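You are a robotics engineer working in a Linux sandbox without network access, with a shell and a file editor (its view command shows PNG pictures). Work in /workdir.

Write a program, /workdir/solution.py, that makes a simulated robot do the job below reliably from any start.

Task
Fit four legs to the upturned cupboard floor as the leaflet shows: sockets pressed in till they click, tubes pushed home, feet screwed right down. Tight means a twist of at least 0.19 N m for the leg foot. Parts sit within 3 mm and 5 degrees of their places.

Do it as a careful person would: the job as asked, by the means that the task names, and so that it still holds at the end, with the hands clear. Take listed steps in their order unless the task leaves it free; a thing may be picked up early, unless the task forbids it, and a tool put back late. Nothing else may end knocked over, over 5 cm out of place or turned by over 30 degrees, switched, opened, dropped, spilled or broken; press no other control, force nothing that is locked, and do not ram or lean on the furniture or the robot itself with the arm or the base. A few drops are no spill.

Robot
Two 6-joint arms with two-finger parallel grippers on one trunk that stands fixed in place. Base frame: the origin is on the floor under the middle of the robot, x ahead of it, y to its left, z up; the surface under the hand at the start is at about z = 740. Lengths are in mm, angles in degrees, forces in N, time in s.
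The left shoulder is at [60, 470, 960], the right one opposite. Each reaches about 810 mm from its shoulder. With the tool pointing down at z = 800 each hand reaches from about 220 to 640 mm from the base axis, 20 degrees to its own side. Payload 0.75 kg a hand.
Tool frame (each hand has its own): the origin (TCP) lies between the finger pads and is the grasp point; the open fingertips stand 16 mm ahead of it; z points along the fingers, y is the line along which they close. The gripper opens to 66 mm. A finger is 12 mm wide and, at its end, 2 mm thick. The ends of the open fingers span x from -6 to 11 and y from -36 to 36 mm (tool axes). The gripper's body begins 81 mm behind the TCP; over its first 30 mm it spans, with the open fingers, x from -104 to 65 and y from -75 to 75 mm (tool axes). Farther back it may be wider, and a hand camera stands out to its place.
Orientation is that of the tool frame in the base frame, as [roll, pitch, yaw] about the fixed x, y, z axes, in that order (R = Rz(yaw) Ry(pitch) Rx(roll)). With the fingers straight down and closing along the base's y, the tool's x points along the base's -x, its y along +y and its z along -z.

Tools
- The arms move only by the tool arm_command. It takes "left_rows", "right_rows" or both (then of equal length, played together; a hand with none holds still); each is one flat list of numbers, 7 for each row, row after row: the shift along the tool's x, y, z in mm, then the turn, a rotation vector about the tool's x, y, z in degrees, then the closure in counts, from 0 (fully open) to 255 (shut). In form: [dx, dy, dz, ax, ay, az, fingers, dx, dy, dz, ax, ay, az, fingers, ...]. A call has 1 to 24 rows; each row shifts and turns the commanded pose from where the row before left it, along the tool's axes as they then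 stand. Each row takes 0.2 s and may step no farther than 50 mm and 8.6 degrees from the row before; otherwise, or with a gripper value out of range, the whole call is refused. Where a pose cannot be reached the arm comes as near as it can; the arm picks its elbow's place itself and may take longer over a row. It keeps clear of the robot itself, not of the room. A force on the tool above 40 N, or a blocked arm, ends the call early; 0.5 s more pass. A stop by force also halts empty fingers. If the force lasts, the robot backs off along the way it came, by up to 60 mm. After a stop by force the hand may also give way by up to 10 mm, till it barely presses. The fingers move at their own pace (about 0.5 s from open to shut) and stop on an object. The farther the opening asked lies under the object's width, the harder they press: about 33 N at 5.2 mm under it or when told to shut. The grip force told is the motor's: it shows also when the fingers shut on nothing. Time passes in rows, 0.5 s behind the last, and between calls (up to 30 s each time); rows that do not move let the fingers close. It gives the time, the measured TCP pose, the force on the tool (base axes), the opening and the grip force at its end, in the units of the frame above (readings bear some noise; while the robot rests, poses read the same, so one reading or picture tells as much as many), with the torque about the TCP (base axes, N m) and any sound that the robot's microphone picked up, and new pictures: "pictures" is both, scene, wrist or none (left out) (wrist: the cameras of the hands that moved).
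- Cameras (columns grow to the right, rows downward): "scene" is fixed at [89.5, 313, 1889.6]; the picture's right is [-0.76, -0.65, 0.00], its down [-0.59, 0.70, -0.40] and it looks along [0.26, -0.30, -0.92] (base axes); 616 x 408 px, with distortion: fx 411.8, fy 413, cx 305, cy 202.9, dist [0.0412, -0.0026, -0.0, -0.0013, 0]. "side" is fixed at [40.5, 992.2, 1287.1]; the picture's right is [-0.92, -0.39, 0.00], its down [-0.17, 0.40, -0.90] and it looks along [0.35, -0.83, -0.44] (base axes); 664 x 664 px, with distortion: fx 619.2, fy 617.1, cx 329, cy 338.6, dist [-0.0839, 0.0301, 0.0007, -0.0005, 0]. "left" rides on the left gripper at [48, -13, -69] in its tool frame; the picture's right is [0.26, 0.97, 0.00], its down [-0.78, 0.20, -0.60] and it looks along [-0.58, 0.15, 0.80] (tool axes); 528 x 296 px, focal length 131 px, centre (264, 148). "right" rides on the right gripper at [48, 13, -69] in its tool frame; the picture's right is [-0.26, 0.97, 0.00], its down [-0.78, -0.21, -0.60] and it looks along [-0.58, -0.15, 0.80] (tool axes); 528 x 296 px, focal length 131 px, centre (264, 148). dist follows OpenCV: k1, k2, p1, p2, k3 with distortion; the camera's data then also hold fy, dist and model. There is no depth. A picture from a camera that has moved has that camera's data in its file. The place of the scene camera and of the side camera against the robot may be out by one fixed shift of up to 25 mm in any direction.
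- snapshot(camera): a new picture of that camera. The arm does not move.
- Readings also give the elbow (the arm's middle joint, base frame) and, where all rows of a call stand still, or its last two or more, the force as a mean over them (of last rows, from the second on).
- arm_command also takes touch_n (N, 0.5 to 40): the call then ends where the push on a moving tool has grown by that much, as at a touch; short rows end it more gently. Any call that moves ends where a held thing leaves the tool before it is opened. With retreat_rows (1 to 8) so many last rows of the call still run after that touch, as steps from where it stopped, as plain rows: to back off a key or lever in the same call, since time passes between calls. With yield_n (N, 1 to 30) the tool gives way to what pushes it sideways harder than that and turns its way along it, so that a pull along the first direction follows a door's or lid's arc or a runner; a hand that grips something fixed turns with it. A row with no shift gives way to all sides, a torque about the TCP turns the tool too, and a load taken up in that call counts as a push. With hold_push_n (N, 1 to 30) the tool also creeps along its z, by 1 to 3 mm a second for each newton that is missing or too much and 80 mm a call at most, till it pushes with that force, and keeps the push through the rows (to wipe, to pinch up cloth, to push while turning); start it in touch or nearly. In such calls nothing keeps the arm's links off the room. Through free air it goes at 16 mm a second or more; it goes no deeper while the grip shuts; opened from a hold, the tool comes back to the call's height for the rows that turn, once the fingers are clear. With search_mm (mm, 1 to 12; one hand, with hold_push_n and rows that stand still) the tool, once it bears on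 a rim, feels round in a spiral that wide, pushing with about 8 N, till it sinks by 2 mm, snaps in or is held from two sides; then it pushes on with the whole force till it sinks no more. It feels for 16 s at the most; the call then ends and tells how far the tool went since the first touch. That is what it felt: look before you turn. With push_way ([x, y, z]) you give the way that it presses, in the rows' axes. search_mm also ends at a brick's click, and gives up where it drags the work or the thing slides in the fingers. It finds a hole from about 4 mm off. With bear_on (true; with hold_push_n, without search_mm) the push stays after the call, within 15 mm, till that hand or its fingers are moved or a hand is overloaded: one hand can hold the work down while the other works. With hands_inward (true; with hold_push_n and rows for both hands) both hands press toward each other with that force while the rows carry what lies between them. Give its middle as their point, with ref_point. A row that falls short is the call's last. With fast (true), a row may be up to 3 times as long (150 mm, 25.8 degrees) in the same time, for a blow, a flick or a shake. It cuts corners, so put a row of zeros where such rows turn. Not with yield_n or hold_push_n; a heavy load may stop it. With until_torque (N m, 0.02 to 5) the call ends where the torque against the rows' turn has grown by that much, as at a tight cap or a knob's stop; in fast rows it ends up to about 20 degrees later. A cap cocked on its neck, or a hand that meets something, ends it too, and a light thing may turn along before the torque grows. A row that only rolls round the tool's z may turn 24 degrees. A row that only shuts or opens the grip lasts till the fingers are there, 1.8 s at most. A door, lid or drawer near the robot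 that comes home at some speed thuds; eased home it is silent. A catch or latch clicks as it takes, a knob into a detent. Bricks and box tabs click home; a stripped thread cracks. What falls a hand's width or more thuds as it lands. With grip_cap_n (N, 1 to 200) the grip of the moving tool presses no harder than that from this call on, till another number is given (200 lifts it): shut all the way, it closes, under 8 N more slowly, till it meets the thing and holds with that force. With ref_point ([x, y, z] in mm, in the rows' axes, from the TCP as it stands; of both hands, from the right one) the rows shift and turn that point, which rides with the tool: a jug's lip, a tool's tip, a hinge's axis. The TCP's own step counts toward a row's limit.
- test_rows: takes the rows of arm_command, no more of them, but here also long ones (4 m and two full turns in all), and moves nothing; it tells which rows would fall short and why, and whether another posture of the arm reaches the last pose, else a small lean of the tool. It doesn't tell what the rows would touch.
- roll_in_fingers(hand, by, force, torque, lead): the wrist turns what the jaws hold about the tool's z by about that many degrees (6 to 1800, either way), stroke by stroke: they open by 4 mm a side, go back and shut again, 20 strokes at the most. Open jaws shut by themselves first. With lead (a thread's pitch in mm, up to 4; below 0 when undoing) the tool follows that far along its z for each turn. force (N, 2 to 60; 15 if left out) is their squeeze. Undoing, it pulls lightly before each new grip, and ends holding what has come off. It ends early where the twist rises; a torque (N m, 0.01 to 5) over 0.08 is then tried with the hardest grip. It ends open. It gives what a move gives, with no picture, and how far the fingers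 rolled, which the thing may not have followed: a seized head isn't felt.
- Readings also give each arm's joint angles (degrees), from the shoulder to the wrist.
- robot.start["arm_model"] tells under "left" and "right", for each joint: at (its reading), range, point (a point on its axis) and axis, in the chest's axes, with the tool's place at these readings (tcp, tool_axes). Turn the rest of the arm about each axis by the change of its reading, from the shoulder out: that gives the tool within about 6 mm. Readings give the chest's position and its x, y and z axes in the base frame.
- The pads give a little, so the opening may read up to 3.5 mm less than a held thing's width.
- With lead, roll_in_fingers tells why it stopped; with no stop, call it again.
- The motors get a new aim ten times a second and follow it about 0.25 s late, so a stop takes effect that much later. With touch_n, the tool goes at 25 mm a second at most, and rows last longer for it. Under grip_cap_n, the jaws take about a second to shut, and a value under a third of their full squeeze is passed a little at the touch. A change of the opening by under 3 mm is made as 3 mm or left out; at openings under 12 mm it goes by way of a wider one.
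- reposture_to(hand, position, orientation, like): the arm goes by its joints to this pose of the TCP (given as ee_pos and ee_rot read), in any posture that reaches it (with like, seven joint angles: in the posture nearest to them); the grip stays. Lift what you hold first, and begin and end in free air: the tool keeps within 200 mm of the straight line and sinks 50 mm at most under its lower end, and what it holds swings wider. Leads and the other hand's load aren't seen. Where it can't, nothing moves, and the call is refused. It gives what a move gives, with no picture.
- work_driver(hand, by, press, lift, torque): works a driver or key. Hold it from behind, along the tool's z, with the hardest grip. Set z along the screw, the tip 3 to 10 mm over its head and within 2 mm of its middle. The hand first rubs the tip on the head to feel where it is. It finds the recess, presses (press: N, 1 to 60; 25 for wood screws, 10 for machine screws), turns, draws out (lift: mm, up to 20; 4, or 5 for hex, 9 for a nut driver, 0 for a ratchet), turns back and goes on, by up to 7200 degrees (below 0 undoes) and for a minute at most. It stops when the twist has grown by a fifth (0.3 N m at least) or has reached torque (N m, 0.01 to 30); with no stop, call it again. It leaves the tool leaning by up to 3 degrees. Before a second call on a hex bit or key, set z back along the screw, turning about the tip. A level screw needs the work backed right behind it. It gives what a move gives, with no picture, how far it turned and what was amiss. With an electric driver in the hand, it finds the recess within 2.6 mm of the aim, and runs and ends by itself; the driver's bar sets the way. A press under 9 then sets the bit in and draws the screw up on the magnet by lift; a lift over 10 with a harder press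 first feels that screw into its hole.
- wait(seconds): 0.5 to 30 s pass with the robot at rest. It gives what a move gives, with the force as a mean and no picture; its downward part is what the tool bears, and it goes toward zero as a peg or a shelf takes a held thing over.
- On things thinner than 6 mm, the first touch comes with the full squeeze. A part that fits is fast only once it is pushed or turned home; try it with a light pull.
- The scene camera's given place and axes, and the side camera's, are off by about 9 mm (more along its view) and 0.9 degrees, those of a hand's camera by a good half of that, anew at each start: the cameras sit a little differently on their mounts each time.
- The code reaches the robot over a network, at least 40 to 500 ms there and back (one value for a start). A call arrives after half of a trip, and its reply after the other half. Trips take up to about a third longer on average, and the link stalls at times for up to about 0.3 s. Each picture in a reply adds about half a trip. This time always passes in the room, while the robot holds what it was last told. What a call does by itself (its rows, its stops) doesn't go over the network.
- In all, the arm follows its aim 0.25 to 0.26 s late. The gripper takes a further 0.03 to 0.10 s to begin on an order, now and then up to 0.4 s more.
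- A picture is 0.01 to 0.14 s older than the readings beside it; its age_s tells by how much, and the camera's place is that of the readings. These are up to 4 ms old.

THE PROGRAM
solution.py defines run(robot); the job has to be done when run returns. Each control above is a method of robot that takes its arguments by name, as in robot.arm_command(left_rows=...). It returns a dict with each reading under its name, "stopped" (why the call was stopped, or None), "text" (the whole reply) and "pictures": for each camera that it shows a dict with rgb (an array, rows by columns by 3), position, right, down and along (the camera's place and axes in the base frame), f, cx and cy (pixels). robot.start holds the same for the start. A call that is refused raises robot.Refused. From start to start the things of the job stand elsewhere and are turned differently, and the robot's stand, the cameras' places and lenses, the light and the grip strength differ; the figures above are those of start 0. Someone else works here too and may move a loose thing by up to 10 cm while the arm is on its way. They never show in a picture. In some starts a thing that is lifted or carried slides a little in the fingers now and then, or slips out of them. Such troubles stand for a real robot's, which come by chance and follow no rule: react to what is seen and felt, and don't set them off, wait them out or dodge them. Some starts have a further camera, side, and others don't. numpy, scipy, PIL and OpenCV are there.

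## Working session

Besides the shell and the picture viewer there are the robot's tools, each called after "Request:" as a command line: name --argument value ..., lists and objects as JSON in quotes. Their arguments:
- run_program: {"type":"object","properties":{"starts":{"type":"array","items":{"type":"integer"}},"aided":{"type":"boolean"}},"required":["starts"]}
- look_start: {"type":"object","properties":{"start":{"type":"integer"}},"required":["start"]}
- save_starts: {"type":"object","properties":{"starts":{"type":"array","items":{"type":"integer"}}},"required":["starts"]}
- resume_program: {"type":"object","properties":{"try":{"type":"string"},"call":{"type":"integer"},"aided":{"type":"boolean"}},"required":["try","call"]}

Start 0 reads:
time: 0.0
left_ee_pos: [284.3, 51.7, 1063.8]
left_ee_rot: [178.9, -0.7, 179.7]
left_wrist_force: [0.7, -1.3, 1.0]
left_moment: [0.03, 0.0, 0.0]
left_finger_gap: 66.0
left_gripper_force: 0.1
left_joint angles: [61.8, 26.1, 0.0, 52.3, 0.1, 102.9, 61.4]
left_elbow: [148.1, 307.0, 1203.0]
right_ee_pos: [359.9, -211.0, 994.7]
right_ee_rot: [-179.2, -0.9, -179.7]
right_wrist_force: [-0.4, 0.3, 0.4]
right_moment: [0.01, -0.01, 0.0]
right_finger_gap: 66.0
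right_gripper_force: 0.1
right_joint angles: [40.8, 8.9, 0.0, 91.3, 0.0, 81.0, 40.5]
right_elbow: [140.1, -401.0, 1247.2]
chest position: [-0.1, -0.1, 960.0]
chest axes: [[1.0, 0.0, 0.0], [0.0, 1.0, 0.0], [0.0, 0.0, 1.0]]
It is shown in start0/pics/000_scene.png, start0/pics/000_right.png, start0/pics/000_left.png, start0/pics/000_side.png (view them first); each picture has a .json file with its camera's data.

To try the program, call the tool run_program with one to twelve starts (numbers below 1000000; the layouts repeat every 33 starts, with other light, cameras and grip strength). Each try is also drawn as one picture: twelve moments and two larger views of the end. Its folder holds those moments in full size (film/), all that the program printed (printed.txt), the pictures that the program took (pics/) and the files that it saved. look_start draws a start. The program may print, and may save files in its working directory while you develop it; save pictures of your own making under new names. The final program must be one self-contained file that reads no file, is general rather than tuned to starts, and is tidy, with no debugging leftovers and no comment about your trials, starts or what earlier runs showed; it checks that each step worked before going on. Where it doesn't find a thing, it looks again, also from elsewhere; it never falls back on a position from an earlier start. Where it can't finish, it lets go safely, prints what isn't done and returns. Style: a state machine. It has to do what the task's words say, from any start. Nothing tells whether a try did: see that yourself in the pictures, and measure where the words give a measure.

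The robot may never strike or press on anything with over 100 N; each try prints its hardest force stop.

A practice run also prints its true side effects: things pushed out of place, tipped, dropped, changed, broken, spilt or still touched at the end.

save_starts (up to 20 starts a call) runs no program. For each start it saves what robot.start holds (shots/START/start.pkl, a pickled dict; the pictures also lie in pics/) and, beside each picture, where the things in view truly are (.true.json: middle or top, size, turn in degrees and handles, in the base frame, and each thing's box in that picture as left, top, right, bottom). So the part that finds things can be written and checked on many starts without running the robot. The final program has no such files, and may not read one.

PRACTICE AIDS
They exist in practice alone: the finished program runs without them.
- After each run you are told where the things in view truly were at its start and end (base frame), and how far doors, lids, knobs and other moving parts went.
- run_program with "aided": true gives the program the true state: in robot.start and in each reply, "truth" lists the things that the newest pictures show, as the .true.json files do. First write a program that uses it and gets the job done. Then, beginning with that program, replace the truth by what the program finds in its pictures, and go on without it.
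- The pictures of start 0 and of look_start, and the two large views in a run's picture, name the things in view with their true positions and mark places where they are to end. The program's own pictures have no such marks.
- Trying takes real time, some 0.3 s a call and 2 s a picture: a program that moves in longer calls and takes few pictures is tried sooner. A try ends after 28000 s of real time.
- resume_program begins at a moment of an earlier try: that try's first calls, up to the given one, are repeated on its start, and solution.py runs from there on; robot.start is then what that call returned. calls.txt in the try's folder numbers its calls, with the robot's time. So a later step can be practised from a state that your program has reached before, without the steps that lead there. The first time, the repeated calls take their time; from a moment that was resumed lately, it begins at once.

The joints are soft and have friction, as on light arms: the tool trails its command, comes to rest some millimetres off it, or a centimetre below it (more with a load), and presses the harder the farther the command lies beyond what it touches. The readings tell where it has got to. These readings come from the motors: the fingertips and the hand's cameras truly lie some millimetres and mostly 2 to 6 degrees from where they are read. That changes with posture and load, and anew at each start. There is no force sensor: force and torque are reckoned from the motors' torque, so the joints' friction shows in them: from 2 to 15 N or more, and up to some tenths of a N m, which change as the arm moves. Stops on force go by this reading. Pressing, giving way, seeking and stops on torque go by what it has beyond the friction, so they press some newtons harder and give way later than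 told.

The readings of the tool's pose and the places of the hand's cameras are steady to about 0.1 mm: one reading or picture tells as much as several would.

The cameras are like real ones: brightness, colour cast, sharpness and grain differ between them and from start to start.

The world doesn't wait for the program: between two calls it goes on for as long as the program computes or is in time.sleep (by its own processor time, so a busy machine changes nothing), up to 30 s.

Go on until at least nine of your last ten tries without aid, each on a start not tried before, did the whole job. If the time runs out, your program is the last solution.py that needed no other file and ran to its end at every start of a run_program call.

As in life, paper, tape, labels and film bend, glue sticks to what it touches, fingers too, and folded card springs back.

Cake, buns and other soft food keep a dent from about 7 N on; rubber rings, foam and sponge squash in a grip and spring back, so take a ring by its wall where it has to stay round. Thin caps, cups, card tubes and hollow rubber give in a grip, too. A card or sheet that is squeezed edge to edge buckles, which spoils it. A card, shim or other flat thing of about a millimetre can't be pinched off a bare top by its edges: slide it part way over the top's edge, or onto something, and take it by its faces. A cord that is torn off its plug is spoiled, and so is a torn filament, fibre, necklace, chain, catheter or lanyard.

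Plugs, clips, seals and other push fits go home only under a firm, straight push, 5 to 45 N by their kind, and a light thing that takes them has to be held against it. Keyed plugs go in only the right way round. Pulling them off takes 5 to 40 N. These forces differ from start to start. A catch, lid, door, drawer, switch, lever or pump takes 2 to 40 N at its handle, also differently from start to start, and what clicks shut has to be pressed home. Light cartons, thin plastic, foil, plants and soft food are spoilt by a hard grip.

```bash
cd /workdir; ls -laR . | head -60; for f in start0/pics/*.json; do echo $f; cat $f; echo; done; nproc; free -g; python3 -V; pip list 2>/dev/null
```

```text
.:
total 16
drwxr-xr-x  4 agent agent 4096 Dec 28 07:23 .
drwxr-xr-x 22 root  root  4096 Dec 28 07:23 ..
drwxr-xr-x  2 agent agent 4096 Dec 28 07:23 pics
drwxr-xr-x  3 agent agent 4096 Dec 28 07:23 start0

./pics:
total 8
drwxr-xr-x 2 agent agent 4096 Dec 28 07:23 .
drwxr-xr-x 4 agent agent 4096 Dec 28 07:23 ..

./start0:
total 12
drwxr-xr-x 3 agent agent 4096 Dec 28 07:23 .
drwxr-xr-x 4 agent agent 4096 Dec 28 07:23 ..
drwxr-xr-x 2 agent agent 4096 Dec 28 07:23 pics

./start0/pics:
total 1404
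drwxr-xr-x 2 agent agent   4096 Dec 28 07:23 .
drwxr-xr-x 3 agent agent   4096 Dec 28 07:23 ..
-rw-r--r-- 1 agent agent    195 Jan  1  1970 000_left.json
-rw-r--r-- 1 agent agent 280307 Jan  1  1970 000_left.png
-rw-r--r-- 1 agent agent    198 Jan  1  1970 000_right.json
-rw-r--r-- 1 agent agent 231751 Jan  1  1970 000_right.png
-rw-r--r-- 1 agent agent    273 Jan  1  1970 000_scene.json
-rw-r--r-- 1 agent agent 358430 Jan  1  1970 000_scene.png
-rw-r--r-- 1 agent agent    273 Jan  1  1970 000_side.json
-rw-r--r-- 1 agent agent 535105 Jan  1  1970 000_side.png
start0/pics/000_left.json
{"position": [237.2, 37.9, 1133.6], "right": [-0.2509, 0.9678, 0.0201], "down": [0.7832, 0.1907, 0.5918], "along": [0.5689, 0.1643, -0.8058], "f": 131.4, "cx": 264.0, "cy": 148.0, "age_s": 0.028}
start0/pics/000_right.json
{"position": [313.7, -196.7, 1064.6], "right": [0.2508, 0.9678, -0.0191], "down": [0.7855, -0.192, 0.5884], "along": [0.5658, -0.1626, -0.8084], "f": 131.4, "cx": 264.0, "cy": 148.0, "age_s": 0.027}
start0/pics/000_scene.json
{"position": [89.5, 313.0, 1889.6], "right": [-0.7619, -0.6477, 0.0], "down": [-0.5948, 0.6997, -0.3959], "along": [0.2564, -0.3016, -0.9183], "f": 411.8, "cx": 305.0, "cy": 202.9, "fy": 413.0, "dist": [0.0412, -0.0026, -0.0, -0.0013, 0], "model": "radial", "age_s": 0.041}
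start0/pics/000_side.json
{"position": [40.5, 992.2, 1287.1], "right": [-0.92, -0.3919, 0.0], "down": [-0.1714, 0.4023, -0.8993], "along": [0.3525, -0.8274, -0.4372], "f": 619.2, "cx": 329.0, "cy": 338.6, "fy": 617.1, "dist": [-0.0839, 0.0301, 0.0007, -0.0005, 0], "model": "radial", "age_s": 0.028}
2
               total        used        free      shared  buff/cache   available
Mem:               3           0           3           0           0           3
Swap:              0           0           0
Python 3.13.15
```

View /workdir/start0/pics/000_scene.png

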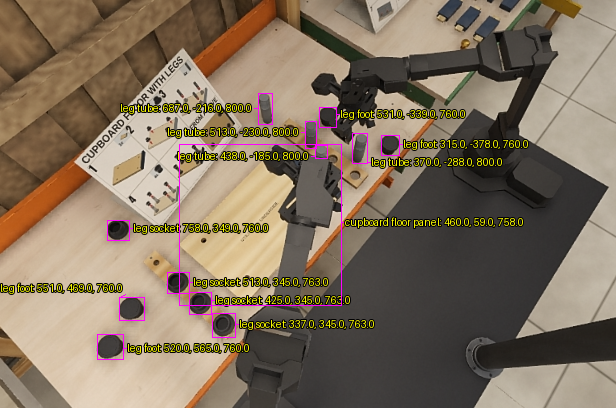

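View /workdir/start0/pics/000_side.png

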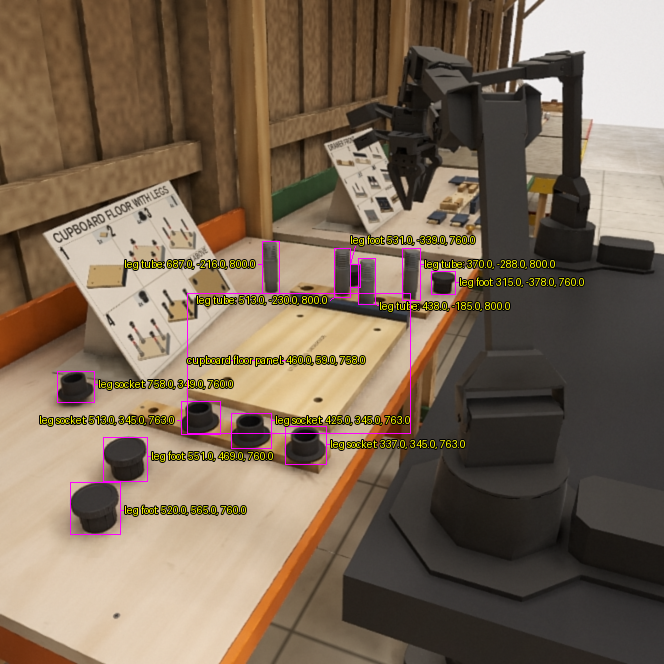

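View /workdir/start0/pics/000_left.png

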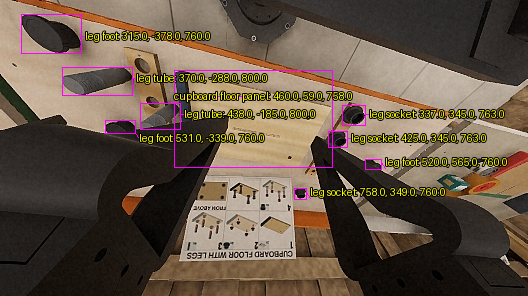

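View /workdir/start0/pics/000_right.png

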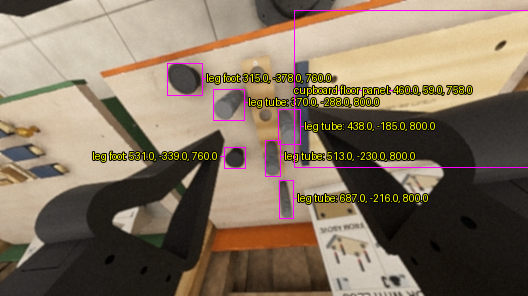

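Request:
save_starts --starts '[0,1,2,3,4,5,6,7,8,9,10,11,12,13,14,15,16,17,18,19]'

```text
shots/0: start.pkl, pics/000_scene.true.json, pics/000_right.true.json, pics/000_left.true.json, pics/000_side.true.json
shots/1: start.pkl, pics/000_scene.true.json, pics/000_right.true.json, pics/000_left.true.json, pics/000_side.true.json
shots/2: start.pkl, pics/000_scene.true.json, pics/000_right.true.json, pics/000_left.true.json, pics/000_side.true.json
shots/3: start.pkl, pics/000_scene.true.json, pics/000_right.true.json, pics/000_left.true.json, pics/000_side.true.json
shots/4: start.pkl, pics/000_scene.true.json, pics/000_right.true.json, pics/000_left.true.json, pics/000_side.true.json
shots/5: start.pkl, pics/000_scene.true.json, pics/000_right.true.json, pics/000_left.true.json, pics/000_side.true.json
shots/6: start.pkl, pics/000_scene.true.json, pics/000_right.true.json, pics/000_left.true.json, pics/000_side.true.json
shots/7: start.pkl, pics/000_scene.true.json, pics/000_right.true.json, pics/000_left.true.json, pics/000_side.true.json
shots/8: start.pkl, pics/000_scene.true.json, pics/000_right.true.json, pics/000_left.true.json, pics/000_side.true.json
shots/9: start.pkl, pics/000_scene.true.json, pics/000_right.true.json, pics/000_left.true.json, pics/000_side.true.json
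shots/10: start.pkl, pics/000_scene.true.json, pics/000_right.true.json, pics/000_left.true.json, pics/000_side.true.json
shots/11: start.pkl, pics/000_scene.true.json, pics/000_right.true.json, pics/000_left.true.json, pics/000_side.true.json
shots/12: start.pkl, pics/000_scene.true.json, pics/000_right.true.json, pics/000_left.true.json, pics/000_side.true.json
shots/13: start.pkl, pics/000_scene.true.json, pics/000_right.true.json, pics/000_left.true.json, pics/000_side.true.json
shots/14: start.pkl, pics/000_scene.true.json, pics/000_right.true.json, pics/000_left.true.json, pics/000_side.true.json
shots/15: start.pkl, pics/000_scene.true.json, pics/000_right.true.json, pics/000_left.true.json, pics/000_side.true.json
shots/16: start.pkl, pics/000_scene.true.json, pics/000_right.true.json, pics/000_left.true.json, pics/000_side.true.json
shots/17: start.pkl, pics/000_scene.true.json, pics/000_right.true.json, pics/000_left.true.json, pics/000_side.true.json
shots/18: start.pkl, pics/000_scene.true.json, pics/000_right.true.json, pics/000_left.true.json, pics/000_side.true.json
shots/19: start.pkl, pics/000_scene.true.json, pics/000_right.true.json, pics/000_left.true.json, pics/000_side.true.json
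```

Request:
save_starts --starts '[20,21,22,23,24,25,26,27,28,29,30,31,32]'

```text
shots/20: start.pkl, pics/000_scene.true.json, pics/000_right.true.json, pics/000_left.true.json, pics/000_side.true.json
shots/21: start.pkl, pics/000_scene.true.json, pics/000_right.true.json, pics/000_left.true.json, pics/000_side.true.json
shots/22: start.pkl, pics/000_scene.true.json, pics/000_right.true.json, pics/000_left.true.json, pics/000_side.true.json
shots/23: start.pkl, pics/000_scene.true.json, pics/000_right.true.json, pics/000_left.true.json, pics/000_side.true.json
shots/24: start.pkl, pics/000_scene.true.json, pics/000_right.true.json, pics/000_left.true.json, pics/000_side.true.json
shots/25: start.pkl, pics/000_scene.true.json, pics/000_right.true.json, pics/000_left.true.json, pics/000_side.true.json
shots/26: start.pkl, pics/000_scene.true.json, pics/000_right.true.json, pics/000_left.true.json, pics/000_side.true.json
shots/27: start.pkl, pics/000_scene.true.json, pics/000_right.true.json, pics/000_left.true.json, pics/000_side.true.json
shots/28: start.pkl, pics/000_scene.true.json, pics/000_right.true.json, pics/000_left.true.json, pics/000_side.true.json
shots/29: start.pkl, pics/000_scene.true.json, pics/000_right.true.json, pics/000_left.true.json, pics/000_side.true.json
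shots/30: start.pkl, pics/000_scene.true.json, pics/000_right.true.json, pics/000_left.true.json, pics/000_side.true.json
shots/31: start.pkl, pics/000_scene.true.json, pics/000_right.true.json, pics/000_left.true.json, pics/000_side.true.json
shots/32: start.pkl, pics/000_scene.true.json, pics/000_right.true.json, pics/000_left.true.json, pics/000_side.true.json
```

```bash
cd /workdir; ls shots/0 shots/0/pics; cat shots/0/pics/000_scene.true.json; python3 -c "
import pickle
d=pickle.load(open('shots/0/start.pkl','rb'))
for k,v in d.items():
    if k=='pictures':
        for c,p in v.items(): print(c,{a:(b if a!='rgb' else b.shape) for a,b in p.items()})
    else: print(k,repr(v))
"; python3 -c "import numpy, scipy, cv2, PIL; print(numpy.__version__, scipy.__version__, cv2.__version__, PIL.__version__)"
```

```text
shots/0:
pics
start.pkl

shots/0/pics:
000_left.json
000_left.png
000_left.true.json
000_right.json
000_right.png
000_right.true.json
000_scene.json
000_scene.png
000_scene.true.json
000_side.json
000_side.png
000_side.true.json
{"time_s": 0.0, "things": [{"name": "leg tube", "centre": [370.0, -288.0, 800.0], "size": [34.0, 34.0, 120.0], "yaw": -32.0, "tilt": 0, "foot_top_z": [740.0, 860.0], "box": [352, 133, 367, 163]}, {"name": "leg tube", "centre": [438.0, -185.0, 800.0], "size": [34.0, 34.0, 120.0], "yaw": 93.0, "tilt": 0, "foot_top_z": [740.0, 860.0], "box": [315, 145, 327, 158]}, {"name": "leg tube", "centre": [513.0, -230.0, 800.0], "size": [34.0, 34.0, 120.0], "yaw": -90.0, "tilt": 0, "foot_top_z": [740.0, 860.0], "box": [305, 121, 316, 148]}, {"name": "leg tube", "centre": [687.0, -216.0, 800.0], "size": [34.0, 34.0, 120.0], "yaw": 116.0, "tilt": 0, "foot_top_z": [740.0, 860.0], "box": [258, 93, 272, 124]}, {"name": "leg socket", "centre": [337.0,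 345.0, 763.0], "size": [58.0, 58.0, 41.0], "yaw": -90.0, "tilt": 0, "foot_top_z": [743.0, 784.0], "box": [212, 313, 235, 337]}, {"name": "leg foot", "centre": [551.0, 469.0, 760.0], "size": [56.0, 56.0, 41.0], "yaw": -7.0, "tilt": 0, "foot_top_z": [740.0, 781.0], "box": [119, 297, 144, 320]}, {"name": "leg socket", "centre": [425.0, 345.0, 763.0], "size": [58.0, 58.0, 41.0], "yaw": -90.0, "tilt": 0, "foot_top_z": [743.0, 784.0], "box": [189, 292, 211, 314]}, {"name": "leg foot", "centre": [520.0, 565.0, 760.0], "size": [56.0, 56.0, 41.0], "yaw": -49.0, "tilt": 0, "foot_top_z": [740.0, 781.0], "box": [97, 334, 123, 359]}, {"name": "leg socket", "centre": [513.0, 345.0, 763.0], "size": [58.0, 58.0, 41.0], "yaw": -90.0, "tilt": 0, "foot_top_z": [743.0, 784.0], "box": [167, 272, 189, 293]}, {"name": "leg foot", "centre": [315.0, -378.0, 760.0], "size": [56.0, 56.0, 41.0], "yaw": 99.0, "tilt": 0, "foot_top_z": [740.0, 781.0], "box": [381, 135, 399, 155]}, {"name": "leg socket", "centre": [758.0, 349.0, 760.0], "size": [58.0, 58.0, 41.0], "yaw": 98.0, "tilt": 0, "foot_top_z": [740.0, 781.0], "box": [107, 220, 129, 240]}, {"name": "leg foot", "centre": [531.0, -339.0, 760.0], "size": [56.0, 56.0, 41.0], "yaw": -80.0, "tilt": 0, "foot_top_z": [740.0, 781.0], "box": [319, 107, 336, 127]}, {"name": "cupboard floor panel", "centre": [460.0, 59.0, 758.0], "size": [422.0, 260.0, 36.0], "yaw": -90.0, "tilt": 0, "foot_top_z": [740.0, 776.0], "box": [179, 144, 341, 305]}]}stopped None
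text 'time: 0.0\nleft_ee_pos: [284.3, 51.7, 1063.8]\nleft_ee_rot: [178.9, -0.7, 179.7]\nleft_wrist_force: [0.7, -1.3, 1.0]\nleft_moment: [0.03, 0.0, 0.0]\nleft_finger_gap: 66.0\nleft_gripper_force: 0.1\nleft_joint angles: [61.8, 26.1, 0.0, 52.3, 0.1, 102.9, 61.4]\nleft_elbow: [148.1, 307.0, 1203.0]\nright_ee_pos: [359.9, -211.0, 994.7]\nright_ee_rot: [-179.2, -0.9, -179.7]\nright_wrist_force: [-0.4, 0.3, 0.4]\nright_moment: [0.01, -0.01, 0.0]\nright_finger_gap: 66.0\nright_gripper_force: 0.1\nright_joint angles: [40.8, 8.9, 0.0, 91.3, 0.0, 81.0, 40.5]\nright_elbow: [140.1, -401.0, 1247.2]\nchest position: [-0.1, -0.1, 960.0]\nchest axes: [[1.0, 0.0, 0.0], [0.0, 1.0, 0.0], [0.0, 0.0, 1.0]]'
time 0.0
left_ee_pos [284.3, 51.7, 1063.8]
left_ee_rot [178.9, -0.7, 179.7]
left_wrist_force [0.7, -1.3, 1.0]
left_moment [0.03, 0.0, 0.0]
left_finger_gap 66.0
left_gripper_force 0.1
left_joint angles [61.8, 26.1, 0.0, 52.3, 0.1, 102.9, 61.4]
left_elbow [148.1, 307.0, 1203.0]
right_ee_pos [359.9, -211.0, 994.7]
right_ee_rot [-179.2, -0.9, -179.7]
right_wrist_force [-0.4, 0.3, 0.4]
right_moment [0.01, -0.01, 0.0]
right_finger_gap 66.0
right_gripper_force 0.1
right_joint angles [40.8, 8.9, 0.0, 91.3, 0.0, 81.0, 40.5]
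right_elbow [140.1, -401.0, 1247.2]
chest position [-0.1, -0.1, 960.0]
chest axes [[1.0, 0.0, 0.0], [0.0, 1.0, 0.0], [0.0, 0.0, 1.0]]
scene {'position': array([  89.5,  313. , 1889.6]), 'right': array([-0.7619, -0.6477,  0.    ]), 'down': array([-0.5948,  0.6997, -0.3959]), 'along': array([ 0.2564, -0.3016, -0.9183]), 'f': 411.8, 'cx': 305.0, 'cy': 202.9, 'fy': 413.0, 'dist': array([ 0.0412, -0.0026, -0.    , -0.0013,  0.    ]), 'model': 'radial', 'age_s': 0.041, 'rgb': (408, 616, 3)}
right {'position': array([ 313.7, -196.7, 1064.6]), 'right': array([ 0.2508,  0.9678, -0.0191]), 'down': array([ 0.7855, -0.192 ,  0.5884]), 'along': array([ 0.5658, -0.1626, -0.8084]), 'f': 131.4, 'cx': 264.0, 'cy': 148.0, 'age_s': 0.027, 'rgb': (296, 528, 3)}
left {'position': array([ 237.2,   37.9, 1133.6]), 'right': array([-0.2509,  0.9678,  0.0201]), 'down': array([0.7832, 0.1907, 0.5918]), 'along': array([ 0.5689,  0.1643, -0.8058]), 'f': 131.4, 'cx': 264.0, 'cy': 148.0, 'age_s': 0.028, 'rgb': (296, 528, 3)}
side {'position': array([  40.5,  992.2, 1287.1]), 'right': array([-0.92  , -0.3919,  0.    ]), 'down': array([-0.1714,  0.4023, -0.8993]), 'along': array([ 0.3525, -0.8274, -0.4372]), 'f': 619.2, 'cx': 329.0, 'cy': 338.6, 'fy': 617.1, 'dist': array([-0.0839,  0.0301,  0.0007, -0.0005,  0.    ]), 'model': 'radial', 'age_s': 0.028, 'rgb': (664, 664, 3)}
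arm_model {'left': {'at': [61.77, 26.1, 0.0, 52.3, 0.08, 102.93, 61.42], 'range': [[-175.0, 175.0], [-104.0, 70.0], [0.0, 0.0], [2.0, 178.0], [-175.0, 175.0], [-105.0, 126.0], [-175.0, 175.0]], 'point': [[60.0, 470.0, -48.1], [60.0, 470.0, 0.0], [60.0, 470.0, 0.0], [147.7, 306.6, 243.2], [240.4, 134.0, 283.4], [286.7, 47.7, 303.5], [285.5, 49.7, 198.8]], 'axis': [[0.0, 0.0, -1.0], [0.8811, 0.473, 0.0], [0.0, 0.0, 0.0], [0.8811, 0.473, 0.0], [-0.4633, 0.8631, -0.2011], [0.8812, 0.4728, -0.0013], [0.0121, -0.0198, 0.9997]], 'slides': [False, False, False, False, False, False, False], 'tcp': [284.4, 51.6, 103.9], 'tool_axes': [[-0.9999, 0.0055, 0.0114], [0.0057, 0.9998, 0.0197], [-0.0113, 0.0198, -0.9997]]}, 'right': {'at': [40.83, 8.87, 0.0, 91.29, -0.01, 81.04, 40.52], 'range': [[-175.0, 175.0], [-104.0, 70.0], [0.0, 0.0], [2.0, 178.0], [-175.0, 175.0], [-105.0, 126.0], [-175.0, 175.0]], 'point': [[60.0, -470.0, -48.0], [60.0, -470.0, 0.0], [60.0, -470.0, 0.0], [139.5, -401.3, 287.2], [288.5, -272.6, 251.9], [363.0, -208.2, 234.3], [361.3, -209.7, 129.6]], 'axis': [[0.0, 0.0, 1.0], [-0.6538, 0.7567, 0.0], [0.0, 0.0, 0.0], [-0.6538, 0.7567, 0.0], [0.7448, 0.6435, -0.1765], [-0.6538, 0.7567, -0.0002], [-0.0159, -0.0139, -0.9998]], 'slides': [False, False, False, False, False, False, False], 'tcp': [359.9, -211.0, 34.6], 'tool_axes': [[-0.9999, -0.0045, 0.0151], [-0.0047, 0.9999, -0.0138], [-0.0151, -0.0139, -0.9998]]}}
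2.3.5 1.16.1 4.12.0 12.3.0
```

```bash
cd /workdir; mkdir -p v; cat > mont.py <<'E'
import sys,cv2,numpy as np
def mont(ims,cols):
    h=max(i.shape[0] for i in ims); w=max(i.shape[1] for i in ims)
    rows=(len(ims)+cols-1)//cols
    M=np.zeros((rows*h,cols*w,3),np.uint8)
    for k,i in enumerate(ims):
        M[(k//cols)*h:(k//cols)*h+i.shape[0],(k%cols)*w:(k%cols)*w+i.shape[1]]=i
    return M
E
python3 -c "
import cv2
from mont import *
for j in range(3):
    ims=[]
    for s in range(j*12,min(33,j*12+12)):
        i=cv2.imread(f'shots/{s}/pics/000_scene.png'); cv2.putText(i,str(s),(5,25),0,0.9,(0,255,0),2); ims.append(i)
    cv2.imwrite(f'v/sc{j}.png',mont(ims,3))
i=cv2.imread('shots/0/pics/000_side.png'); cv2.imwrite('v/a.png',cv2.resize(i[160:560,30:470],None,fx=3.5,fy=3.5,interpolation=cv2.INTER_CUBIC))
"
```

```text
(no output)
```

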